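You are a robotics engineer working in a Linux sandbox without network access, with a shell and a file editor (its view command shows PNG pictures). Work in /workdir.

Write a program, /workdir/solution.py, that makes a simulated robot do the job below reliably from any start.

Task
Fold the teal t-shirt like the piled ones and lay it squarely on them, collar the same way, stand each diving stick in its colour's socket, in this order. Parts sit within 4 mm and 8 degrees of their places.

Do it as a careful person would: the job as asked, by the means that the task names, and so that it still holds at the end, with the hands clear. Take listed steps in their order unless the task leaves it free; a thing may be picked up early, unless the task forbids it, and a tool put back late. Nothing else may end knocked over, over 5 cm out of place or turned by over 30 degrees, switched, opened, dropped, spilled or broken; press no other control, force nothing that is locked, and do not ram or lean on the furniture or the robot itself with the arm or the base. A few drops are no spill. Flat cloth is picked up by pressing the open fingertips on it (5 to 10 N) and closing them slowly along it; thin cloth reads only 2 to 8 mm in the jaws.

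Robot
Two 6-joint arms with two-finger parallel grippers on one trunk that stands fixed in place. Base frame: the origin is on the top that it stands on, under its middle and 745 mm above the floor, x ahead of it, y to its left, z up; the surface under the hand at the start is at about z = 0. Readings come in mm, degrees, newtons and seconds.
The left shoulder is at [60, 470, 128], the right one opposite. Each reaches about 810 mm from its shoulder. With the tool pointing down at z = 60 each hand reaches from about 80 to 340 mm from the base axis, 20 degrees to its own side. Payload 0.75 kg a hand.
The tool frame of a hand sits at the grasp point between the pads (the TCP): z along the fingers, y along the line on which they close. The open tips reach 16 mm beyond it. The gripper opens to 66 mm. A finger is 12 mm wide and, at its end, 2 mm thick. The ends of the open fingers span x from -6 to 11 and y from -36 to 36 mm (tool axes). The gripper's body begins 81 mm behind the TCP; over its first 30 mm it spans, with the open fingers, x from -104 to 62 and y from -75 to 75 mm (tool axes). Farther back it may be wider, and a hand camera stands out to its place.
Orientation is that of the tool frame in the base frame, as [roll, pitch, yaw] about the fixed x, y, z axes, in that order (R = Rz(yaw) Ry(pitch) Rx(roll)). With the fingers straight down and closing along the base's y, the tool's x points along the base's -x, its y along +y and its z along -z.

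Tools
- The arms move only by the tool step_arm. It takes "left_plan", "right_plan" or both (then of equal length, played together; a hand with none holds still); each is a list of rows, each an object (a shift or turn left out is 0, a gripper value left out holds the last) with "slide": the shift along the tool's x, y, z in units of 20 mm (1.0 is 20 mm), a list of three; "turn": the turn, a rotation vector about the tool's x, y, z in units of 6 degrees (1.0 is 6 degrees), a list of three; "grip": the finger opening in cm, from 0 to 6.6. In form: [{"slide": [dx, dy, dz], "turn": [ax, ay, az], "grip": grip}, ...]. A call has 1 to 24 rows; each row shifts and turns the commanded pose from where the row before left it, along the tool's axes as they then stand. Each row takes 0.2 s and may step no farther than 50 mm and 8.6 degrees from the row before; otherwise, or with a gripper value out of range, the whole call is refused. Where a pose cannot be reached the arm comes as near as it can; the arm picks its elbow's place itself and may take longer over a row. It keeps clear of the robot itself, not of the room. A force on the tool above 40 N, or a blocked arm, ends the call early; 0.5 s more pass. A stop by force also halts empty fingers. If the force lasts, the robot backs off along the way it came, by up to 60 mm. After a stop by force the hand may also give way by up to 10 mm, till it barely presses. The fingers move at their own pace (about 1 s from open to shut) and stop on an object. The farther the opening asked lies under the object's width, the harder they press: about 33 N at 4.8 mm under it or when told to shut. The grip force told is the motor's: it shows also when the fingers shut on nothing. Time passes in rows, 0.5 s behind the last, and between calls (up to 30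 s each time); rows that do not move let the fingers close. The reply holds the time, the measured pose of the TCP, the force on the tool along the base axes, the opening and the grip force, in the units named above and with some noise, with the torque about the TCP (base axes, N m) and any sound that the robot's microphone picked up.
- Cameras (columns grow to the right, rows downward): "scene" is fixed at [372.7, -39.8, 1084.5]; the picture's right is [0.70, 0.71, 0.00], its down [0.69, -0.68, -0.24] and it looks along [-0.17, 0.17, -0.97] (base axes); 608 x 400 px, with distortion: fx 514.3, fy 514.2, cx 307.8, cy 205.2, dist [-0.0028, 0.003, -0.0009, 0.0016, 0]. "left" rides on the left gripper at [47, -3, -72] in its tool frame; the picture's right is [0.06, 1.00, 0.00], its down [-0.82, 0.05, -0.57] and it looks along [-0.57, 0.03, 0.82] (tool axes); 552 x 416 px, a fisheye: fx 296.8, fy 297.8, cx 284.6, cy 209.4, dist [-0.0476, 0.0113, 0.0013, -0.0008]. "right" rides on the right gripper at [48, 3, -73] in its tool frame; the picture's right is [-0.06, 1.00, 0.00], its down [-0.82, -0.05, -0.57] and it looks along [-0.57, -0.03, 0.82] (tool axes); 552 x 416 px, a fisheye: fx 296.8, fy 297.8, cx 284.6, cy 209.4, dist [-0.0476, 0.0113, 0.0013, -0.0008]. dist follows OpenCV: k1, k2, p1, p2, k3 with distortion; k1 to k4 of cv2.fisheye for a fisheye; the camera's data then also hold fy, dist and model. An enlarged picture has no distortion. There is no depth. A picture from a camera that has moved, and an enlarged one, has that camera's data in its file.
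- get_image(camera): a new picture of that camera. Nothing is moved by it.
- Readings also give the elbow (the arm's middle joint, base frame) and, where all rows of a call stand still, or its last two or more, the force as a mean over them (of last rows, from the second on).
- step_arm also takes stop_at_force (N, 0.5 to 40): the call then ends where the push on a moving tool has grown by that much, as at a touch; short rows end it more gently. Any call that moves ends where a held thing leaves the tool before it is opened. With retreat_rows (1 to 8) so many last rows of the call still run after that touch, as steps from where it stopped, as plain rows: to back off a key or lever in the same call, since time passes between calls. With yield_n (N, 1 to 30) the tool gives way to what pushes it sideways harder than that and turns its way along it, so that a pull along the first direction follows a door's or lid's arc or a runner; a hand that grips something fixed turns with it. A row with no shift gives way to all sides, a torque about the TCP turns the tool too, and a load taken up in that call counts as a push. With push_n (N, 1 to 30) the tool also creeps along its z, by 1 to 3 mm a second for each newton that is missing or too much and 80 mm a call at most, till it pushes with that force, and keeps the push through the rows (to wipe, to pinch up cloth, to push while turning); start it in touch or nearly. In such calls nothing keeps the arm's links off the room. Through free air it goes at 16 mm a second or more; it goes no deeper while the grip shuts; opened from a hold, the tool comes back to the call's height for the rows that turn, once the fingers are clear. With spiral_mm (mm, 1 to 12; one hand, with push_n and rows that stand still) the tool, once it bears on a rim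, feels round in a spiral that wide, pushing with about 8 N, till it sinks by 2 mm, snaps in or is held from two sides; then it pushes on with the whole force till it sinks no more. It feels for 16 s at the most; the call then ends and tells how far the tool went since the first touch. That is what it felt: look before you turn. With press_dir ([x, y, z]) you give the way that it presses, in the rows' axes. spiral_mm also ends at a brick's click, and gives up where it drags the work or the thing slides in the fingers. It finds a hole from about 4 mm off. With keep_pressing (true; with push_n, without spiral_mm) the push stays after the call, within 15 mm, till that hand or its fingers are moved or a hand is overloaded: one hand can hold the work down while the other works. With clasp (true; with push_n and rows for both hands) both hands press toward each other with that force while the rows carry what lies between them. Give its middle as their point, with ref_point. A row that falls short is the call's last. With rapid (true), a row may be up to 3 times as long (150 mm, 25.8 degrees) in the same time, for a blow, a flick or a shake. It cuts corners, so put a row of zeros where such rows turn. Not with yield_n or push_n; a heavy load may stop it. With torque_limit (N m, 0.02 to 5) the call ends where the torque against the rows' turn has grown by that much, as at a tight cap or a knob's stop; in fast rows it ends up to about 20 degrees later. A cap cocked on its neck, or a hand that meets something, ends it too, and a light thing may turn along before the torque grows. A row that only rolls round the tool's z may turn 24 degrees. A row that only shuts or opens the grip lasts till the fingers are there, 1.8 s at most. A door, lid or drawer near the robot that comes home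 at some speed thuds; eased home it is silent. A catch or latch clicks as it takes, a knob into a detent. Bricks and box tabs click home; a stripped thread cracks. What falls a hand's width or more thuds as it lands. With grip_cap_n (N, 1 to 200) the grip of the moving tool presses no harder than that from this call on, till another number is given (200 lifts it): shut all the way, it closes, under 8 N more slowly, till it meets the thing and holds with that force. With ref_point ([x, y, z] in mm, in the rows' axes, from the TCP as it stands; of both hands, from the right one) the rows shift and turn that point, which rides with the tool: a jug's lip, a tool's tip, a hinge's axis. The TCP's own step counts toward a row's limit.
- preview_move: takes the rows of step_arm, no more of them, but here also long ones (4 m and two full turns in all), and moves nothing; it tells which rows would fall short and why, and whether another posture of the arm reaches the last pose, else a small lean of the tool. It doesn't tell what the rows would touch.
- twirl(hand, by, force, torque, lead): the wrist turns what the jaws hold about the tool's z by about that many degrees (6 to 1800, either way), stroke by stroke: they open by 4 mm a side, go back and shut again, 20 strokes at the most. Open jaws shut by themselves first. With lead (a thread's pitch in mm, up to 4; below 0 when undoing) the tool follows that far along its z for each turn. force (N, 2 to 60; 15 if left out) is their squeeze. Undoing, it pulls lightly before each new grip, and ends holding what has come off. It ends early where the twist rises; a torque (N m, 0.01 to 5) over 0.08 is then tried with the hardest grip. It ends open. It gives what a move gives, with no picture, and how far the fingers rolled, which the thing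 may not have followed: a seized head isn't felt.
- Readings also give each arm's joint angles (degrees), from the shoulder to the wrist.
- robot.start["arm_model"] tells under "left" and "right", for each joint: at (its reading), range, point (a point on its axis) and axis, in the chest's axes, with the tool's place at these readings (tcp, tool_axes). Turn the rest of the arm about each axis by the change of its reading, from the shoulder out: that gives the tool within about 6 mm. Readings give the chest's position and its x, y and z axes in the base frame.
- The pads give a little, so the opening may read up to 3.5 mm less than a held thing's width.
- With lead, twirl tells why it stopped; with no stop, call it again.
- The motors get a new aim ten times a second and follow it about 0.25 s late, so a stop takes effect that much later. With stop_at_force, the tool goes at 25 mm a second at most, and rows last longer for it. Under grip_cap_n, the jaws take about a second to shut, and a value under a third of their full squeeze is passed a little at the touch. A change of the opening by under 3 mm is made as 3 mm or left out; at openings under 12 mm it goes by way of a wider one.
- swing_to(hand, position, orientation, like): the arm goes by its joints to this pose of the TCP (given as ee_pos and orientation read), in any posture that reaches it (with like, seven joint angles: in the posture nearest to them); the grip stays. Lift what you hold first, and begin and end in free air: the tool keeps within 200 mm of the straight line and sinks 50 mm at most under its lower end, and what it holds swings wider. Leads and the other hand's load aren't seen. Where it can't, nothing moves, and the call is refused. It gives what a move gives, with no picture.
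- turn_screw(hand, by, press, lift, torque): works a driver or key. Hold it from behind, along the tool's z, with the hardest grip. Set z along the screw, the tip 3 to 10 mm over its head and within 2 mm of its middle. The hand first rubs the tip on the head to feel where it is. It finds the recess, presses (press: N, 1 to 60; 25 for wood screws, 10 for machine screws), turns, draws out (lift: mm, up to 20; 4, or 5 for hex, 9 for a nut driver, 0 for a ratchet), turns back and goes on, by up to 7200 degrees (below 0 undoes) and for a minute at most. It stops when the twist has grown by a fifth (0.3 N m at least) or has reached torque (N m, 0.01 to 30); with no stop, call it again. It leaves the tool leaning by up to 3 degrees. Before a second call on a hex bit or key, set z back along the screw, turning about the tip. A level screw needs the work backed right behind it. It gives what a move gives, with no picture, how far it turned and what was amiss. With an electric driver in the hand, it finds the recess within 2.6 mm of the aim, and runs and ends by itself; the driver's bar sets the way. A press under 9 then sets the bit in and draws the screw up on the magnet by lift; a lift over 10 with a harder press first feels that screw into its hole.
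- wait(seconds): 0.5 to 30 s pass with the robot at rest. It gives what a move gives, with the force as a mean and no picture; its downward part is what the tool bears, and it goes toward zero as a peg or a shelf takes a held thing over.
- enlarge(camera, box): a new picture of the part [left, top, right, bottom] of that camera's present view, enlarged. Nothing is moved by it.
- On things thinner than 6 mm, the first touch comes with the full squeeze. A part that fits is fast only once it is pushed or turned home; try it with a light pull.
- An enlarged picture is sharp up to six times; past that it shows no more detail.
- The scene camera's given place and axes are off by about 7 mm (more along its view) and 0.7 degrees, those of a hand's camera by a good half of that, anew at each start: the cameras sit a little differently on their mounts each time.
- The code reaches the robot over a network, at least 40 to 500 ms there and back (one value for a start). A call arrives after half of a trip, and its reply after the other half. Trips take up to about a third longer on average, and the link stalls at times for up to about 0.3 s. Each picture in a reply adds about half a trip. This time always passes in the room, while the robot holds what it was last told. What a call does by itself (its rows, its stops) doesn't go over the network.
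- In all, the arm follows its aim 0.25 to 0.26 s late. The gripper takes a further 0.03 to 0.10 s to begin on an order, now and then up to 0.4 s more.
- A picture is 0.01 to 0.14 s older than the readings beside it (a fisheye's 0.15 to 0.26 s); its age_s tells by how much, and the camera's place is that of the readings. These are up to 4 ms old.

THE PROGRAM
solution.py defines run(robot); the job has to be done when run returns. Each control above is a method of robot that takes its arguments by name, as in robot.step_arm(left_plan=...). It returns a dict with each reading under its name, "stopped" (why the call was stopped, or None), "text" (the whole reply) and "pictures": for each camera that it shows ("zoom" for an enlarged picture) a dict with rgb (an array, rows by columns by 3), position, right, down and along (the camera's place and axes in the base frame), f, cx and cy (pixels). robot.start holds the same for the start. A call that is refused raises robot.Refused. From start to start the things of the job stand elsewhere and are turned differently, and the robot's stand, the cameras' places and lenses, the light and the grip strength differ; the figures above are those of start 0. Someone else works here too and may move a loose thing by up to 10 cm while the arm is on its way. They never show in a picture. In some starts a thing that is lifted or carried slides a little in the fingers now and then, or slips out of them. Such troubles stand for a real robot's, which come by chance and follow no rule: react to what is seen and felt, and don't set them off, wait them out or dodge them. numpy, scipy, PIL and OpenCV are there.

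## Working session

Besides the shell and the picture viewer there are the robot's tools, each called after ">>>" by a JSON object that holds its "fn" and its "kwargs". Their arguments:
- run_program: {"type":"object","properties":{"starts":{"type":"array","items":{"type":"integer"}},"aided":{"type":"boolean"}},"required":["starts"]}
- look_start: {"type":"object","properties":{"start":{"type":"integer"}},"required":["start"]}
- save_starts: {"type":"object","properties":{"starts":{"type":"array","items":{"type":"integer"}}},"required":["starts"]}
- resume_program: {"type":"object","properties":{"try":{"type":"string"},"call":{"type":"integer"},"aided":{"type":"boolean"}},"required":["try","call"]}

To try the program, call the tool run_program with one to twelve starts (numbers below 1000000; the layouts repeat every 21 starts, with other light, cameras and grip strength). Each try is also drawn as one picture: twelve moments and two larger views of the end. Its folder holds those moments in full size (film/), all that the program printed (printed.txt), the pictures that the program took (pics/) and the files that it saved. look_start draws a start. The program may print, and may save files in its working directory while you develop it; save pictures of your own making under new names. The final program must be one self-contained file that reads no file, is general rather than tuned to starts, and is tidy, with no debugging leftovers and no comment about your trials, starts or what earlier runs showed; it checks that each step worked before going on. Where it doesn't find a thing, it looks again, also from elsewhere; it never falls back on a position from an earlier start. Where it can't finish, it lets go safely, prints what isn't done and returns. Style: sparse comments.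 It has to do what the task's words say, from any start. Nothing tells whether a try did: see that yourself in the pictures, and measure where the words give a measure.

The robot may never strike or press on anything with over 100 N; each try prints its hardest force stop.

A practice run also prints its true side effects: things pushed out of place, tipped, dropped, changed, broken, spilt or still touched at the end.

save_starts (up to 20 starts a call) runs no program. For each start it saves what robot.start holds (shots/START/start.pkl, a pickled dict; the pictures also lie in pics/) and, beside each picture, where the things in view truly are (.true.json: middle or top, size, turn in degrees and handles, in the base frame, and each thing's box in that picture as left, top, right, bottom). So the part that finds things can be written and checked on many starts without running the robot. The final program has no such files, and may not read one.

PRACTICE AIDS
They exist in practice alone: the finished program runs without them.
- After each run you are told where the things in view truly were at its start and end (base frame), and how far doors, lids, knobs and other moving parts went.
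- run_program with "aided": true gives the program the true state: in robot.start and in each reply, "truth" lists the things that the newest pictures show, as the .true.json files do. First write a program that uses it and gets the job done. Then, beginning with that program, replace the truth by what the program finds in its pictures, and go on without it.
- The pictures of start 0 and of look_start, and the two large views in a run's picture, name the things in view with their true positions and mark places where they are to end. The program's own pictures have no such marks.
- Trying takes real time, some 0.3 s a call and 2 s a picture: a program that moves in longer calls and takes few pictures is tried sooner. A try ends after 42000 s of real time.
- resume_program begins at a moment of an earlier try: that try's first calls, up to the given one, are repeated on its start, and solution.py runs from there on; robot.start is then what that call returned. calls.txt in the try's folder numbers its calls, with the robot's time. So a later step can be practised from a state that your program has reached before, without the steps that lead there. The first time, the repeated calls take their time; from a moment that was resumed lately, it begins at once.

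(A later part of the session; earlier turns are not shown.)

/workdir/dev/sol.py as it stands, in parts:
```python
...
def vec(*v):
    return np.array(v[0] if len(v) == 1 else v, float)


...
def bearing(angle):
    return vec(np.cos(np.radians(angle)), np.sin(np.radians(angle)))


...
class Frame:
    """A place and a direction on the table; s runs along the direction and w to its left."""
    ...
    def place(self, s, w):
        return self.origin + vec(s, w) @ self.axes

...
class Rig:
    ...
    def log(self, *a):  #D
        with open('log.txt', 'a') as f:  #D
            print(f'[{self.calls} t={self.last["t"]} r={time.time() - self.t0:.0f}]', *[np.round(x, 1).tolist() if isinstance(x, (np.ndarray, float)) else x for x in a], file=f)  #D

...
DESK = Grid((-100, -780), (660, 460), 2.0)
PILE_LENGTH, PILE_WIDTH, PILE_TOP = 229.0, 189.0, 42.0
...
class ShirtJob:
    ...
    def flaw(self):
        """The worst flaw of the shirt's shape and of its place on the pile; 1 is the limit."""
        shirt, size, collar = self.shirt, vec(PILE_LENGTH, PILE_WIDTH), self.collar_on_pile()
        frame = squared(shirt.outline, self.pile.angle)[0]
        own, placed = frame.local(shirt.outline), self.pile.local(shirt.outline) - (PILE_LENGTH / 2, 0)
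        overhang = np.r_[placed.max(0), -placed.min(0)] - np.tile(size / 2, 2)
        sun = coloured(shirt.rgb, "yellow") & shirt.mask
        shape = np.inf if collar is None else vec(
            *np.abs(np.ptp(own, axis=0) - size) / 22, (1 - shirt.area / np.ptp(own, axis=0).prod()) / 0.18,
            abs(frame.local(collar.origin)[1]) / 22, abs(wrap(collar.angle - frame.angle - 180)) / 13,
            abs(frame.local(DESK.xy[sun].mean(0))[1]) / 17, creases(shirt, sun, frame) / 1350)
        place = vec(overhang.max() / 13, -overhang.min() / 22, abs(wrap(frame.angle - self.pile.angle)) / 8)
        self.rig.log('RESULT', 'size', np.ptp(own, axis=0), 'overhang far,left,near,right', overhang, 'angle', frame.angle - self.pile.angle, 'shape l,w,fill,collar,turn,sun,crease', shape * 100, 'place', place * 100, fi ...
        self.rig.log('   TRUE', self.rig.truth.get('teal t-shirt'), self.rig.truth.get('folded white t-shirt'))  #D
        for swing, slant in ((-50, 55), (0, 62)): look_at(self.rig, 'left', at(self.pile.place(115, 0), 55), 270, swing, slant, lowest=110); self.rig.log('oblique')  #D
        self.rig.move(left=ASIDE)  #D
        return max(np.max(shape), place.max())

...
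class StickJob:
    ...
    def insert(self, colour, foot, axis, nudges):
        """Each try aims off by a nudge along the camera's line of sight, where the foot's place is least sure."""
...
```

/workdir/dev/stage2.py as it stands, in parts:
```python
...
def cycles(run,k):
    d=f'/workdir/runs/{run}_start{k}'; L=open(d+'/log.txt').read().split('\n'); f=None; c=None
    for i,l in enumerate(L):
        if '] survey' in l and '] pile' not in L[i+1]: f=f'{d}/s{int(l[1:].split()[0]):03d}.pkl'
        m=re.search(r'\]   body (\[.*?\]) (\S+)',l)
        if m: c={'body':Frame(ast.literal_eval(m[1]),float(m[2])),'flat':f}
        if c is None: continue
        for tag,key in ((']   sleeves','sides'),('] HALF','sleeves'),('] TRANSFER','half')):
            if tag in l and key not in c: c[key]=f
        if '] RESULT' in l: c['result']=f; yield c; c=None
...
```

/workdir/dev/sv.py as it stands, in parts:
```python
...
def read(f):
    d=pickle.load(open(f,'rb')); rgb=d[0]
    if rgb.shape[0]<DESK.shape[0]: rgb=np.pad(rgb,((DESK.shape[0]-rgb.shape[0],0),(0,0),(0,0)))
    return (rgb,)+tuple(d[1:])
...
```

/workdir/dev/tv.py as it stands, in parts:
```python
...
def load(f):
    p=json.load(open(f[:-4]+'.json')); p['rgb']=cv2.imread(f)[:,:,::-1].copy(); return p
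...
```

```bash
cd /workdir/dev; for d in /workdir/runs/027_start*; do echo "== ${d##*start} $(tail -1 $d/log.txt | cut -c1-24)"; grep -E "RESULT|STRAIGHT|UPSET|TROUBLE|Trace|SHORT|UNLOCK|TRANSFER" $d/log.txt | cut -c1-235 | sed -e 's/overhang far,left,near,right/oh/; s/shape l,w,fill,collar,turn,sun,crease/sh/'; done; python top.py /tmp/a.png 027
```

```text
== 273 [270 t=516.0 r=3322] END
[88 t=167.2 r=800] SHORT 0 25 [[-430.0, -146.0, -349.0], [-226.0, -57.0, -336.0]] t: 167.2 left_ee_pos: [143.9, -144.6, 93.5] left_orientation: [-178.0, 15.8, 108.1] left_contact_force: [-0.1, -6.9, 0.9] left_wrist_torque: [0.09, -0.05
[92 t=173.6 r=852] UPSET the shirt slipped out of the fingers
[222 t=409.6 r=2742] TRANSFER size 216.1 177.5 angle -2.9
[227 t=424.2 r=2760] SHORT 0 2 [[-21.0, 8.0, 36.0], [-14.0, -18.0, 52.0]] t: 424.2 left_ee_pos: [334.7, -55.4, 63.5] left_orientation: [149.3, 24.3, 77.1] left_contact_force: [-3.8, 8.0, 1.7] left_wrist_torque: [0.22, 0.09, 0.08] left_
[228 t=425.2 r=2761] UNLOCK right [46.0, -8.0, 141.5, 0.0, 1.5, -48.2] [46.0, -33.0, 141.5, 0.0, 35.0, -48.2]
[229 t=429.0 r=2764] UPSET the fingers did not take the cloth
[240 t=445.9 r=2781] TRANSFER size 217.3 176.1 angle -1.5
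[265 t=505.6 r=3314] RESULT size [239.0, 169.3] oh [-0.1, -9.5, 8.7, -6.3] angle -4.5 sh [45.5, 89.6, 80.5, 38.6, 59.4, 19.2, 24.3] place [66.6, 43.3, 56.2] 2.0894413
[268 t=512.2 r=3319] STRAIGHTEN? collar [-6.3, 3.4] 3.2 fold [228.9, -3.5] below 10.0 goal [-0.3, 3.3] turn -2.5
[268 t=512.2 r=3319] TROUBLE the t-shirt does not lie neatly on the pile
== 274 [272 t=529.3 r=3468] END
[160 t=317.8 r=1985] TRANSFER size 222.9 195.9 angle -1.0
[189 t=384.8 r=2618] RESULT size [235.1, 216.8] oh [7.3, 15.7, 0.3, 12.2] angle -1.5 sh [27.8, 126.5, 104.2, 97.5, 26.1, 25.4, 232.9] place [120.5, -1.5, 18.8] 3.4279754
[194 t=393.8 r=2627] STRAIGHTEN? collar [-5.0, 27.3] 1.9 fold [236.3, -3.4] below -18.7 goal [1.0, -10.0] turn 4.3
[194 t=393.8 r=2627] STRAIGHTEN [[20.8, 77.7], [15.8, -22.2]]
[227 t=450.1 r=3144] RESULT size [235.3, 218.7] oh [2.1, 17.3, 5.1, 12.8] angle 3.5 sh [28.8, 135.0, 103.7, 2.3, 54.9, 56.6, 269.6] place [132.7, -9.6, 43.8] 4.062015
[232 t=459.0 r=3152] STRAIGHTEN? collar [-7.4, -4.7] 10.6 fold [231.1, -2.3] below 23.8 goal [-1.4, 10.0] turn -8.6
[232 t=459.0 r=3153] STRAIGHTEN [[15.5, 53.9], [21.5, -49.9]]
[265 t=516.4 r=3459] RESULT size [227.6, 220.1] oh [-0.1, 17.2, 2.0, 14.1] angle 2.0 sh [6.6, 141.2, 98.2, 50.0, 43.4, 74.3, 303.1] place [132.0, 0.3, 25.0] 3.855317
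[270 t=525.4 r=3466] TROUBLE the t-shirt does not lie neatly on the pile
== 276 [204 t=378.6 r=2659] END
[167 t=302.9 r=1976] TRANSFER size 224.1 154.7 angle -6.7
[197 t=366.4 r=2647] RESULT size [251.9, 152.7] oh [9.1, 6.2, 8.0, -19.9] angle -10.5 sh inf place [70.2, 90.6, 131.2] 3.0220509
[202 t=374.9 r=2656] TROUBLE the t-shirt does not lie neatly on the pile
== 278 [187 t=335.4 r=2218] END
[152 t=268.2 r=1699] TRANSFER size 216.7 178.3 angle -2.5
[180 t=323.9 r=2208] RESULT size [239.0, 174.6] oh [6.7, -6.5, 1.4, 0.4] angle -3.5 sh [45.4, 65.5, 75.3, 43.0, 72.6, 74.6, 57.8] place [51.3, 29.5, 43.8] 3.113951
== 279 [275 t=460.1 r=3407] END
[171 t=285.8 r=2097] TRANSFER size 221.0 175.9 angle 3.7
[198 t=342.4 r=2734] RESULT size [237.2, 184.6] oh [-0.8, -5.6, 8.3, 3.4] angle -2.5 sh [37.3, 19.9, 115.0, 9.6, 19.1, 9.2, 73.2] place [64.0, 25.4, 31.2] 3.3782194
[203 t=349.9 r=2742] STRAIGHTEN? collar [-10.9, 13.6] -0.0 fold [228.2, -5.3] below 16.2 goal [-4.9, 5.4] turn -0.4
[203 t=349.9 r=2742] STRAIGHTEN [[15.0, 63.8], [19.6, -30.2]]
[214 t=369.7 r=3006] SHORT 0 4 [[-12.0, 9.0, -9.0], [-11.0, 2.0, -18.0]] t: 369.7 left_ee_pos: [157.1, 133.2, 93.6] left_orientation: [174.8, -19.1, -100.9] left_contact_force: [-0.1, -0.1, 1.2] left_wrist_torque: [0.05, 0.09, -0.06] l
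[233 t=393.8 r=3079] RESULT size [239.8, 184.2] oh [-3.6, -6.2, 13.4, 2.8] angle -2.0 sh [49.2, 21.9, 114.1, 36.1, 108.2, 12.1, 46.8] place [103.1, 28.1, 25.0] 3.7125137
[238 t=401.3 r=3087] STRAIGHTEN? collar [-17.9, 17.9] 12.1 fold [225.4, -4.9] below 16.2 goal [-11.9, 5.6] turn -5.9
[238 t=401.3 r=3087] STRAIGHTEN [[15.6, 70.7], [16.2, -33.2]]
[268 t=449.2 r=3398] RESULT size [224.6, 185.9] oh [-7.4, -6.8, 2.6, 4.5] angle -2.5 sh [19.9, 14.2, 123.1, 40.4, 36.7, 30.1, 58.7] place [34.7, 33.4, 31.2] 3.9122763
[273 t=456.7 r=3405] TROUBLE the t-shirt does not lie neatly on the pile
== 281 [234 t=402.3 r=3020] END
[161 t=275.9 r=1832] TRANSFER size 213.3 167.6 angle -5.6
[190 t=334.7 r=2516] RESULT size [231.2, 179.3] oh [-4.0, 9.8, -1.3, -9.2] angle -9.0 sh [9.8, 44.0, 107.5, 104.0, 18.6, 100.9, 62.5] place [75.7, 42.0, 112.5] 3.329153
[195 t=342.2 r=2523] STRAIGHTEN? collar [3.0, 46.1] -6.6 fold [225.0, -5.9] below 3.7 goal [2.0, -1.1] turn 8.6
[195 t=342.2 r=2523] STRAIGHTEN [[32.4, 79.0], [17.4, -6.1]]
[227 t=391.3 r=3010] RESULT size [214.6, 166.9] oh [-9.5, -18.5, -1.3, -6.1] angle 3.5 sh [65.5, 100.4, 68.6, 60.0, 14.5, 58.7, 30.8] place [-10.0, 84.1, 43.8] 2.5235617
[232 t=398.9 r=3018] STRAIGHTEN? collar [-2.0, 0.8] 1.6 fold [219.5, -6.2] below 0.5 goal [2.0, -2.9] turn -0.8
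[232 t=398.9 r=3018] TROUBLE the t-shirt does not lie neatly on the pile
== 284 [194 t=388.9 r=2657] END
[158 t=309.8 r=1865] TRANSFER size 213.6 166.0 angle 1.1
[187 t=376.2 r=2645] RESULT size [229.5, 155.9] oh [9.4, -24.0, -8.2, -9.7] angle 0.5 sh [2.1, 150.4, 60.1, 14.6, 9.5, 20.1, 80.3] place [72.5, 109.3, 6.2] 2.9668407
[192 t=385.1 r=2654] STRAIGHTEN? collar [6.4, -3.2] 1.7 fold [238.4, -8.0] below 7.0 goal [2.0, -0.5] turn -2.1
[192 t=385.1 r=2654] TROUBLE the t-shirt does not lie neatly on the pile
== 287 [195 t=438.7 r=2945] END
[160 t=357.6 r=2172] TRANSFER size 233.7 168.2 angle -0.1
[188 t=424.4 r=2932] RESULT size [250.4, 164.8] oh [3.9, -7.0, 16.9, -14.4] angle -2.0 sh [97.4, 110.0, 64.5, 3.2, 50.8, 13.1, 51.0] place [129.8, 65.6, 25.0] 3.0106523
[193 t=434.5 r=2941] STRAIGHTEN? collar [-19.2, 6.9] 4.6 fold [232.9, -4.5] below 8.2 goal [-13.2, 1.8] turn -2.5
[193 t=434.5 r=2941] TROUBLE the t-shirt does not lie neatly on the pile
== 289 [247 t=408.7 r=3074] END
[174 t=287.5 r=2000] TRANSFER size 227.8 173.7 angle 7.0
[202 t=340.3 r=2525] RESULT size [232.6, 173.7] oh [-4.1, 0.9, 3.6, -8.1] angle -4.5 sh [16.5, 69.6, 91.3, 49.8, 33.2, 47.4, 64.0] place [27.7, 36.7, 56.2] 2.8742995
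[207 t=348.2 r=2532] STRAIGHTEN? collar [-9.1, 23.6] -0.2 fold [224.9, -5.2] below 6.5 goal [-3.1, 0.7] turn 2.1
[207 t=348.2 r=2533] STRAIGHTEN [[16.6, 74.1], [14.8, -34.1]]
[240 t=397.4 r=3063] RESULT size [223.7, 167.2] oh [-2.4, -14.1, -4.9, -5.4] angle -1.5 sh [23.9, 99.3, 76.4, 11.4, 13.6, 22.3, 65.8] place [-18.4, 64.0, 18.8] 2.094004
[245 t=405.3 r=3071] STRAIGHTEN? collar [2.3, 4.7] 0.3 fold [226.6, -6.2] below 5.2 goal [2.0, -0.5] turn -0.2
[245 t=405.3 r=3071] TROUBLE the t-shirt does not lie neatly on the pile
== 290 [240 t=466.6 r=2461] END
[152 t=285.7 r=1785] SHORT 0 22 [[-327.0, 38.0, -18.0], [-293.0, 45.0, -14.0]] t: 285.7 left_ee_pos: [105.4, -93.1, 25.9] left_orientation: [-161.4, 47.1, 67.8] left_contact_force: [5.1, -15.1, -2.3] left_wrist_torque: [-0.01, 0.0, -0.
[155 t=291.2 r=1880] UNLOCK right [78.1, -14.4, 160.1, -48.7, -8.2, 46.3] [78.1, -39.4, 160.1, 0.0, 35.0, -2.4]
[156 t=294.8 r=1925] SHORT 0 8 [[-11.0, 14.0, -133.0]] t: 294.8 left_ee_pos: [134.3, -58.7, 155.3] left_orientation: [-160.2, 45.6, 69.0] left_contact_force: [2.8, -6.5, -5.4] left_wrist_torque: [-0.13, 0.04, 0.16] left_width: 66.0 lef
[156 t=294.8 r=1925] UPSET the shirt slipped out of the fingers
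[157 t=297.9 r=1967] UNLOCK right [78.2, -20.2, 160.8, 57.1, 5.8, -58.9] [78.2, -45.2, 160.8, 0.0, 35.0, -1.8]
[182 t=348.6 r=2302] TRANSFER size 230.2 173.1 angle -5.7
[189 t=366.7 r=2356] UPSET the fingers did not take the cloth
[200 t=383.9 r=2374] TRANSFER size 229.6 173.3 angle -4.6
[205 t=400.6 r=2394] SHORT 0 4 [[-17.0, 11.0, 36.0], [-14.0, -19.0, 63.0]] t: 400.6 left_ee_pos: [266.8, -87.9, 64.5] left_orientation: [146.1, 33.2, 60.7] left_contact_force: [-2.5, 11.0, 3.0] left_wrist_torque: [0.23, 0.16, 0.07] lef
[206 t=401.6 r=2395] UNLOCK right [53.6, -25.2, 153.8, -28.7, 3.4, -15.9] [53.6, -50.2, 153.8, 0.0, 35.0, -44.6]
[207 t=405.1 r=2398] UPSET the fingers did not take the cloth
[218 t=422.7 r=2415] TRANSFER size 229.7 173.8 angle -3.8
[223 t=438.6 r=2435] SHORT 0 6 [[-18.0, 7.0, 32.0], [-15.0, -18.0, 61.0]] t: 438.6 left_ee_pos: [267.4, -90.6, 60.4] left_orientation: [145.5, 33.1, 61.0] left_contact_force: [-2.8, 10.5, 3.1] left_wrist_torque: [0.19, 0.15, 0.1] left_
[224 t=439.5 r=2436] UNLOCK right [52.5, -24.1, 154.0, -14.4, 1.9, -13.4] [52.5, -49.1, 154.0, 0.0, 35.0, -27.8]
[225 t=443.6 r=2439] UPSET the fingers did not take the cloth
[232 t=453.4 r=2449] UPSET the folding came undone
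[238 t=460.8 r=2457] TROUBLE the t-shirt does not lie neatly on the pile
== 291 [224 t=450.3 r=2910] END
[156 t=309.1 r=1865] TRANSFER size 227.2 160.2 angle -2.8
[183 t=372.4 r=2520] RESULT size [240.8, 152.8] oh [6.2, -6.8, 3.8, -25.5] angle -3.0 sh [53.5, 164.5, 63.5, 19.2, 73.7, 31.6, 42.4] place [47.9, 115.8, 37.5] 3.1495957
[188 t=381.5 r=2528] STRAIGHTEN? collar [-10.7, 20.1] 6.6 fold [235.2, 1.4] below 19.1 goal [-4.7, 10.0] turn -3.2
[188 t=381.5 r=2528] STRAIGHTEN [[14.9, 71.8], [15.5, -30.7]]
[217 t=437.1 r=2894] RESULT size [226.2, 153.3] oh [-2.3, -15.2, -0.1, -20.5] angle -0.5 sh inf place [-0.9, 93.0, 6.2] 4.4340787
[222 t=446.4 r=2907] TROUBLE the t-shirt does not lie neatly on the pile
== 292 [197 t=417.3 r=3027] END
[131 t=266.0 r=1702] SHORT 0 5 [[22.0, 41.0, -104.0]] t: 266.0 left_ee_pos: [244.5, 345.3, 277.8] left_orientation: [-176.7, -1.2, 140.2] left_contact_force: [0.2, -1.1, 0.0] left_wrist_torque: [0.0, 0.01, 0.0] left_width: 66.0 left_gr
[131 t=266.0 r=1703] UNLOCK right [24.2, -1.2, 137.2, 18.8, 6.1, -174.6] [24.2, -26.2, 137.2, 0.0, 35.0, -120.0]
[161 t=333.7 r=2225] TRANSFER size 224.0 151.8 angle -7.5
[190 t=403.6 r=3015] RESULT size [246.9, 145.3] oh [9.9, 6.0, -1.0, -18.9] angle -13.5 sh [81.5, 198.5, 102.7, 5.1, 67.6, 23.7, 21.6] place [76.2, 86.1, 168.8] 3.7650619
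[195 t=413.3 r=3023] STRAIGHTEN? collar [-0.9, 44.5] -4.7 fold [238.9, -5.5] below 18.4 goal [2.0, 6.5] turn 5.4
[195 t=413.3 r=3023] TROUBLE the t-shirt does not lie neatly on the pile
```

View /tmp/a.png

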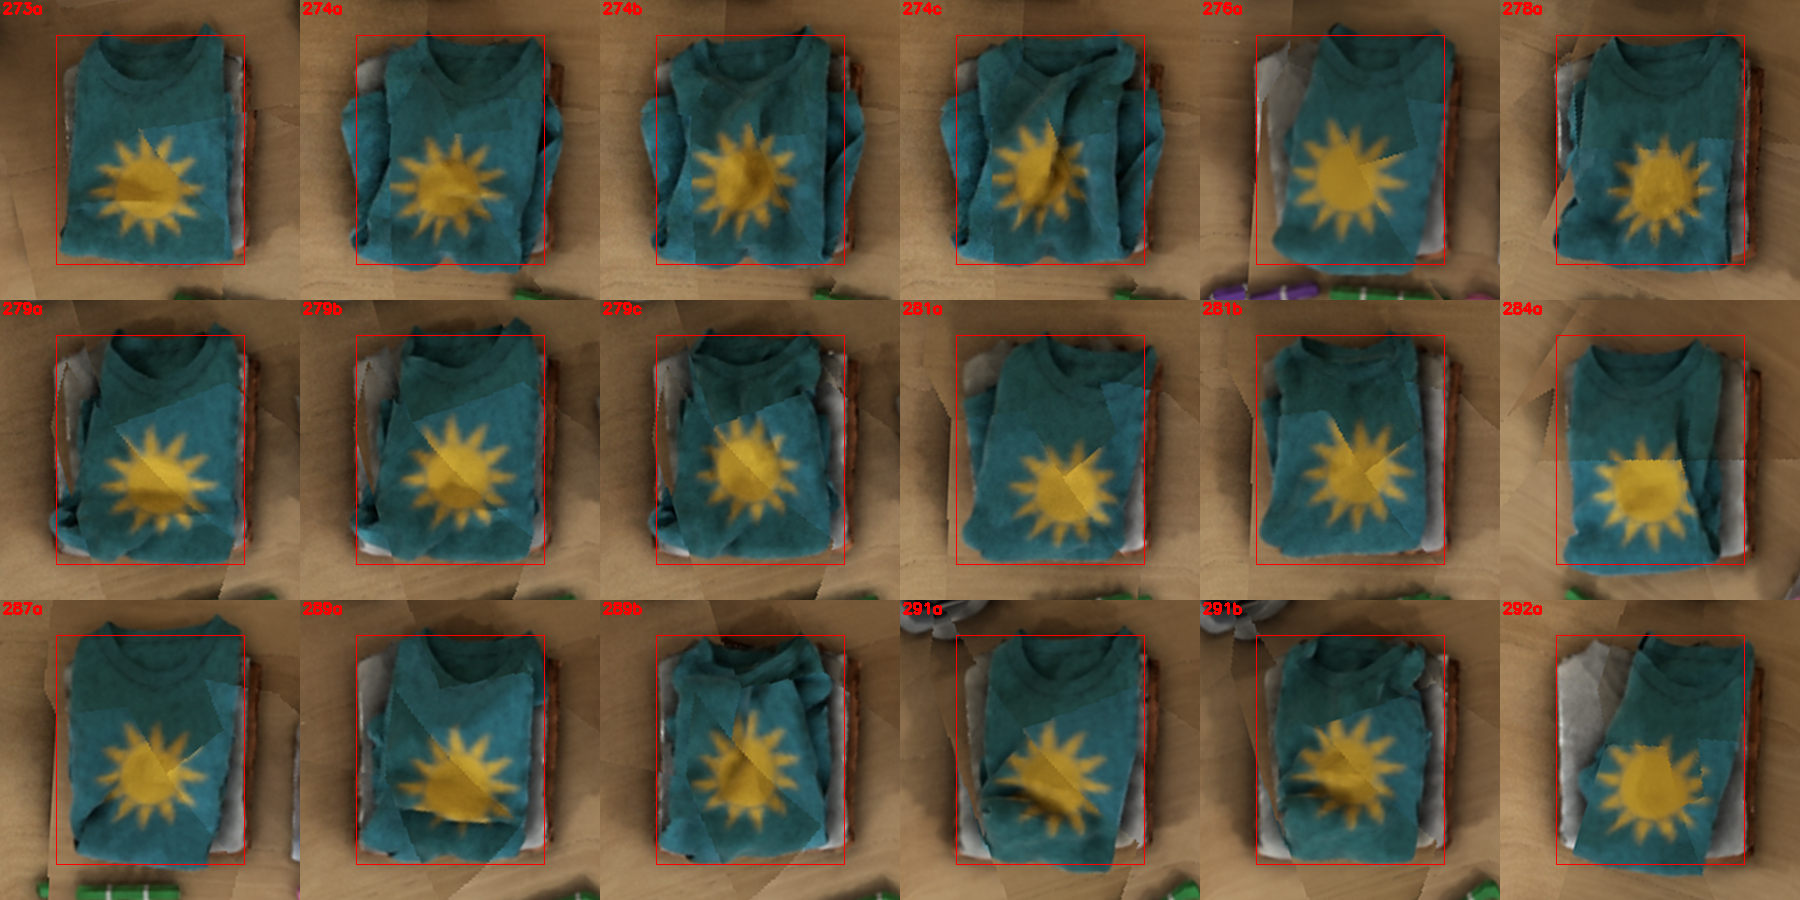

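```bash
cd /workdir/dev; cat stage.py; cat t_x.py; grep -n "^SLEEVE_FOLD" src_0*/e_shirt.py
```

```text
"""stage.py RUN : top_z and mean z of the shirt at each look from the flat state on"""
import sys,glob,re,pickle
for d in sorted(glob.glob(f'/workdir/runs/{sys.argv[1]}_start*')):
    L=open(d+'/log.txt').read().split('\n'); out=[]; on=False; tag='flat'
    for i,l in enumerate(L):
        m=re.search(r'\] (FOLD|HALF|TRANSFER|NEARER|HEM)',l)
        if m: tag=m.group(1)[:4]
        if '] survey' in l and '] pile' not in L[i+1]:
            t=pickle.load(open(f'{d}/s{int(l[1:].split()[0]):03d}.pkl','rb'))[2]
            if tag=='HEM': out=[]
            if t: out.append(f"{tag}:{t['top_z']:.0f}/{t['centre'][2]:.0f}")
    print(d[-3:],' '.join(out[-7:]))
"""t_x.py RUN.. : pinches and outcome of each transfer"""
import sys,glob,re,ast; sys.path.insert(0,'/workdir/dev')
from sol import *
def L_(s): return [ast.literal_eval(x) for x in re.findall(r'\[-?[\d.]+(?:, -?[\d.]+)+\]',s)]
for run in sys.argv[1:]:
  for d in sorted(glob.glob(f'/workdir/runs/{run}_start*')):
    L=open(d+'/log.txt').read().splitlines(); cur=None; n=0; var=''; T=None
    for l in L:
        m=re.search(r'\] pile (\[.*?\]) (\S+) (\S+)',l)
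        if m: pile=Frame(ast.literal_eval(m[1]),float(m[2]))
        if '] VARIANT' in l: var=l.split('VARIANT')[1]
        if '] HEM' in l: fresh=True
        if ']    TRUE [' in l: T=L_(l)
        if '] TRANSFER' in l: cur={'size':l.split('size')[1].split()[:2],'l':[],'r':[],'fresh':fresh,'T':T,'att':[]}; fresh=False
        if cur is None: continue
        if ']   grips' in l: cur['g']=L_(l)
        if '] attitude' in l: cur['att'].append(l.split('attitude')[1])
        if '] shut' in l:
            for h,p,w in re.findall(r' ([lr]):(\[.*?\]) F\[.*?\] w([\d.]+)',l):
                if 'again' in l or 'anew' in l: cur[h].pop()
                cur[h].append((ast.literal_eval(p),float(w)))
        if ']    goal' in l: cur['goal']=L_(l)
        if '] UPSET' in l: print(d[14:],'UPSET',l[-40:]); cur=None; continue
        if '] RESULT' in l: cur['res']=L_(l); n+=1
        if 'TRUE {' in l and 'res' in cur:
            t=ast.literal_eval(l[l.index('{'):l.index('}')+1]); w=ast.literal_eval(l[l.index('}')+2:]); g=cur['goal']
            ends=vec(g[:2])+vec(g[2:]); H=Frame(ends.mean(0),heading(ends[0]-ends[1])-90); P=Frame(w['centre'],pile.angle)
            hem=P.local(vec(t['own_corners'])[:2]); hem=hem[np.argsort(-hem[:,1])]
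            T=vec(cur['T']); pin=vec([cur[h][-1][0] for h in 'lr']); B=Frame(pin.mean(0),heading(pin[0]-pin[1])-90)
            I=lambda v:np.round(v).astype(int).tolist()
            if cur['fresh']: print(d[14:].replace('_start','/')+'abcdefgh'[n-1]+var,'| tab',*[round(float(x)) for x in cur['size']],'sep',round(norm((pin[0]-pin[1])[:2])),*[f"{h}:"+','.join(f'z{p[2]}w{x}' for p,x in cur[h]) for h in 'lr'],*cur['att'],
              '| before neck',I(B.local(T[4])),'hem',I(B.local(T[:2].mean(0))),'| after neck',I(H.local(t['neck'])),'hem',I(H.local(vec(t['own_corners'])[:2].mean(0))),'| size',I(cur['res'][0]),'over',I(cur['res'][1]))
            cur=None
src_018/e_shirt.py:6:SLEEVE_FOLD, HEM_FOLD, CREASE = 80.0, 68.0, 198.0
src_021/e_shirt.py:6:SLEEVE_FOLD, HEM_FOLD, CREASE = 80.0, 68.0, 208.0
src_022/e_shirt.py:6:SLEEVE_FOLD, SLEEVE_AT, HEM_FOLD, CREASE = 80.0, 270.0, 68.0, 208.0
src_023/e_shirt.py:6:SLEEVE_FOLD, SLEEVE_AT, SLEEVE_BACK, HEM_FOLD, HEM_AT, CREASE = 80.0, 266.0, -20.0, 68.0, 22.0, 208.0
src_024/e_shirt.py:6:SLEEVE_FOLD, SLEEVE_AT, SLEEVE_BACK, HEM_FOLD, HEM_AT, CREASE = 74.0, 266.0, -20.0, 62.0, 22.0, 208.0
src_026/e_shirt.py:6:SLEEVE_FOLD, SLEEVE_AT, SLEEVE_BACK, HEM_FOLD, HEM_AT, CREASE = 65.0, 266.0, -24.0, 58.0, 22.0, 208.0
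src_027/e_shirt.py:6:SLEEVE_FOLD, SLEEVE_AT, SLEEVE_BACK, HEM_FOLD, HEM_AT, CREASE = 66.0, 266.0, -24.0, 59.0, 22.0, 208.0
```

```bash
cd /workdir/dev; python t_x.py 027; for r in 022 023 024 027; do echo $r $(grep -h "TRANSFER size" /workdir/runs/${r}_start*/log.txt | awk '{print int($7)}' | tr '\n' ' '); done; for d in /workdir/runs/027_start*; do echo "== ${d##*start}"; grep -E "\]   sides" $d/log.txt | cut -d']' -f2- | cut -c1-200; done | head -70
```

```text
027_start273 UPSET UPSET the fingers did not take the cloth
027/274a 48.0 | tab 223 196 sep 92 l:z8w7.2 r:z7w7.2 | before neck [192, 9] hem [163, 39] | after neck [-177, 28] hem [-132, 13] | size [235, 217] over [7, 16, 0, 12]
027/276a 48.0 | tab 224 155 sep 77 l:z13w7.6 r:z9w10.5 | before neck [195, -8] hem [159, -18] | after neck [-190, 3] hem [-108, -4] | size [252, 153] over [9, 6, 8, -20]
027/278a 48.0 | tab 217 178 sep 82 l:z11w8.1 r:z4w8.1 | before neck [177, 5] hem [157, 7] | after neck [-186, 16] hem [-150, -16] | size [239, 175] over [7, -6, 1, 0]
027/279a 60.0 | tab 221 176 sep 99 l:z4w9.0 r:z11w8.6 | before neck [168, 6] hem [121, 1] | after neck [-194, 10] hem [-123, -14] | size [237, 185] over [-1, -6, 8, 3]
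027/281a 60.0 | tab 213 168 sep 95 l:z9w9.1 r:z8w12.5 | before neck [168, 14] hem [157, -8] | after neck [-175, 32] hem [-130, -18] | size [231, 179] over [-4, 10, -1, -9]
027/284a 48.0 | tab 214 166 sep 85 l:z8w8.8 r:z6w8.0 | before neck [168, -4] hem [153, -16] | after neck [-173, 5] hem [-121, -6] | size [230, 156] over [9, -24, -8, -10]
027/287a 60.0 | tab 234 168 sep 84 l:z9w7.2 r:z13w12.2 | before neck [184, -40] hem [143, -28] | after neck [-196, -29] hem [-122, -7] | size [250, 165] over [4, -7, 17, -14]
027/289a 60.0 | tab 228 174 sep 105 l:z7w7.8 r:z9w9.9 | before neck [177, 2] hem [129, -18] | after neck [-193, 17] hem [-142, -11] | size [233, 174] over [-4, 1, 4, -8]
027_start290 UPSET UPSET the fingers did not take the cloth
027_start290 UPSET UPSET the fingers did not take the cloth
027_start290 UPSET UPSET the fingers did not take the cloth
027/291a 60.0 | tab 227 160 sep 88 l:z10w7.2 r:z14w11.0 | before neck [182, -27] hem [130, -46] | after neck [-190, -18] hem [-112, -14] | size [241, 153] over [6, -7, 4, -26]
027/292a 48.0 | tab 224 152 sep 91 l:z4w7.8 r:z7w11.1 | before neck [185, -6] hem [117, -19] | after neck [-195, 11] hem [-109, -14] | size [247, 145] over [10, 6, -1, -19]
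022 191 184 207 198 199 163 181 205 218 189 195 174 204 190
023 173 212 160 191 245 169 192 212 244 182 214 172 169 198 180 163 191 194 201 215
024 169 224 217 180 191 188 178 175 217 177 166 219 160 189 191 179
027 177 176 195 154 178 175 167 166 168 173 173 173 173 160 151
== 273
   sides [(57, -80), (61, -80), (64, -82), (66, -93), (83, -178), (136, -214), (168, -183), (137, -138), (86, -72)] s -16.2 419.5
   sides [(63, -76), (66, -75), (69, -75), (73, -76), (77, -76), (80, -73), (79, -72), (71, -70), (66, -63)] s -1.8 430.8
   sides [(103, -72), (94, -69), (84, -69), (75, -70)] s 235.2 458.8
   sides [(41, -67), (92, -81), (83, -73), (72, -74), (68, -71)] s 209.2 432.2
== 274
   sides [(81, -81), (110, -79), (122, -81), (134, -91), (163, -176), (191, -211), (208, -180), (158, -133), (82, -59)] s -15.7 407.8
   sides [(59, -85), (82, -85), (77, -84), (69, -82), (69, -80), (71, -80), (77, -76), (73, -74), (71, -72)] s 2.9 429.0
   sides [(94, -94), (97, -90), (97, -80), (94, -79)] s 222.9 444.5
== 276
   sides [(64, -61), (65, -60), (66, -63), (67, -90), (75, -194), (128, -194), (160, -167), (134, -125), (89, -75)] s -12.1 424.1
   sides [(78, -48), (79, -45), (81, -46), (82, -50), (85, -52), (94, -55), (82, -54), (78, -55), (73, -54)] s -1.8 429.8
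   sides [(25, -47), (95, -56), (88, -61), (77, -60), (82, -59)] s 207.6 442.0
== 278
   sides [(55, -78), (61, -71), (67, -80), (74, -108), (88, -190), (193, -223), (185, -191), (148, -145), (97, -77)] s -12.0 426.1
   sides [(67, -68), (72, -60), (78, -65), (83, -73), (84, -72), (84, -72), (83, -71), (78, -69), (75, -65)] s -2.7 434.8
   sides [(95, -83), (87, -74), (80, -74), (76, -73)] s 219.6 445.1
== 279
   sides [(59, -64), (63, -64), (65, -80), (69, -158), (79, -217), (130, -205), (164, -177), (135, -124), (74, -8)] s -15.5 418.7
   sides [(75, -46), (82, -46), (85, -47), (90, -55), (93, -55), (92, -57), (86, -59), (74, -59), (65, -60)] s 7.1 442.2
   sides [(94, -80), (95, -72), (92, -60), (87, -53)] s 219.0 442.6
   sides [(89, -85), (90, -78), (90, -59), (89, -54)] s 221.1 442.1
== 281
   sides [(54, -78), (59, -73), (63, -78), (66, -109), (141, -139), (182, -162), (155, -170), (125, -114), (79, -64)] s -19.6 417.9
   sides [(68, -64), (75, -59), (78, -50), (83, -48), (86, -56), (85, -58), (82, -65), (73, -75), (65, -66)] s -0.6 437.6
   sides [(105, -52), (95, -59), (87, -69), (77, -75)] s 227.4 453.1
== 284
   sides [(78, -69), (75, -70), (71, -71), (90, -79), (168, -183), (203, -196), (175, -168), (131, -127), (71, -73)] s -19.7 409.3
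   sides [(82, -65), (80, -66), (77, -65), (75, -74), (65, -77), (75, -77), (67, -72), (75, -68), (78, -64)] s -2.9 425.6
   sides [(83, -80), (82, -77), (81, -76), (86, -70)] s 220.6 431.9
== 287
   sides [(71, -87), (72, -74), (75, -71), (76, -95), (117, -133), (179, -159), (156, -163), (124, -110), (76, 3)] s -11.7 408.4
   sides [(7, -52), (83, -71), (86, -62), (83, -55), (84, -50), (84, -55), (79, -61), (75, -70), (68, -71)] s 14.2 441.1
   sides [(83, 7), (89, -63), (90, -62), (97, -70), (83, -66)] s 205.6 443.5
== 289
   sides [(56, -70), (60, -72), (65, -71), (64, -92), (80, -190), (127, -206), (159, -172), (131, -126), (86, -69)] s -14.6 417.3
   sides [(64, -63), (68, -64), (72, -62), (74, -59), (75, -63), (74, -65), (70, -65), (64, -65), (72, -65)] s 0.3 435.4
   sides [(72, -32), (72, -99), (70, -78), (77, -74), (82, -58)] s 203.5 417.9
   sides [(85, -87), (79, -74), (77, -65), (85, -60)] s 229.3 449.5
== 290
   sides [(68, -54), (73, -59), (74, -58), (78, -92), (139, -137), (197, -163), (176, -160), (137, -112), (76, -12)] s -14.4 413.5
   sides [(82, 1), (89, -39), (94, -38), (99, -43), (99, -58), (95, -63), (92, -66), (86, -65), (77, -58)] s 6.0 438.6
   sides [(65, 18), (83, -49), (89, -45), (93, -56), (94, -67), (94, -71), (90, -71), (85, -70), (75, -55)] s 18.9 433.5
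   sides [(101, -68), (97, -72), (87, -75), (81, -75), (71, -67)] s 197.6 437.7
   sides [(106, -62), (102, -69), (93, -71), (89, -72), (78, -62)] s 200.4 441.2
   sides [(104, -67), (98, -72), (90, -74), (85, -75), (74, -63)] s 196.8 438.6
   sides [(101, -70), (95, -75), (87, -77), (82, -78), (71, -64)] s 196.5 437.4
== 291
   sides [(69, -63), (67, -64), (67, -64), (66, -143), (98, -204), (157, -189), (161, -160), (130, -113), (80, -63)] s -4.1 416.0
   sides [(83, -39), (82, -50), (82, -49), (84, -51), (81, -53), (82, -59), (76, -56), (73, -55), (68, -54)] s 19.2 444.2
   sides [(26, -51), (88, -67), (78, -68), (70, -76), (64, -58)] s 208.1 441.1
== 292
   sides [(83, -27), (90, -46), (87, -55), (78, -139), (155, -204), (196, -186), (167, -158), (136, -113), (83, -68)] s -2.4 420.5
   sides [(74, 39), (104, -25), (107, -35), (99, -43), (92, -47), (85, -48), (79, -48), (73, -50), (66, -53)] s 14.7 441.3
   sides [(17, -47), (96, -52), (85, -64), (72, -57), (72, -58)] s 206.8 444.3
```

```bash
cd /workdir/dev; cat > seq2.py <<'EOF'
"""seq2.py OUT RUN starts.. : top views from the flat state to the result, in the body's frame"""
import sys,glob,re,pickle,ast; sys.path.insert(0,'/workdir/dev')
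from sol import *
def crop(rgb,F,s0,s1,W,step):
    g=np.stack(np.meshgrid(np.arange(s0,s1,step)[::-1],np.arange(-W,W,step)[::-1],indexing='ij'),-1)
    px=((F.origin+g@F.axes-DESK.low)/2).astype(np.float32)
    return np.clip(cv2.remap(rgb,px[...,::-1].copy(),None,cv2.INTER_CUBIC)*1.5,0,255).astype(np.uint8)[...,::-1].copy()
rows=[]
for k in sys.argv[3:]:
    d=f'/workdir/runs/{sys.argv[2]}_start{k}'; L=open(d+'/log.txt').read().splitlines(); ims=[]; tag=None; body=None
    for i,l in enumerate(L):
        m=re.search(r'\] pile (\[.*?\]) (\S+) (\S+)',l)
        if m: c,a,ln=vec(ast.literal_eval(m[1])),float(m[2]),float(m[3]); pile=Frame(c+bearing(a)*(ln/2+5-PILE_LENGTH),a)
        if '] survey' in l and '] pile' not in L[i+1]:
            rgb,o,t,z=pickle.load(open(f'{d}/s{int(l[1:].split()[0]):03d}.pkl','rb')); last=rgb
            if body is not None and tag in('FOLD','HALF','NEAR'):
                if tag=='NEAR': body=near
                ims.append(crop(rgb,body,-30,470,150 if len(ims)>1 else 220,1.6)); cv2.putText(ims[-1],tag,(2,12),0,.45,(0,0,255),1)
            if tag=='TRAN':
                ims.append(crop(rgb,Frame(pile.place(428,0),pile.angle+180),-30,470,150,1.6)); cv2.putText(ims[-1],tag,(2,12),0,.45,(0,0,255),1); tag=None; body=None
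        m=re.search(r'\] NEARER .* to (\[.*?\]) (\S+)',l)
        if m: near=Frame(ast.literal_eval(m[1]),float(m[2]))
        m=re.search(r'\]   body (\[.*?\]) (\S+)',l)
        if m: body=Frame(ast.literal_eval(m[1]),float(m[2])); ims=[crop(last,body,-30,470,250,1.6)]; cv2.putText(ims[-1],k,(2,16),0,.6,(0,0,255),2); tag=None
        m=re.search(r'\] (FOLD|HALF|TRANSFER|NEARER|HEM|DRAW)',l)
        if m: tag=m[1][:4]
    rows.append(np.hstack(ims))
W=max(r.shape[1] for r in rows)
cv2.imwrite(sys.argv[1],np.vstack([np.pad(r,((0,0),(0,W-r.shape[1]),(0,0))) for r in rows]))
EOF
python seq2.py /tmp/a.png 027 273 274 276 278 279 281; python seq2.py /tmp/b.png 027 284 287 289 290 291 292
```

```text
(no output)
```

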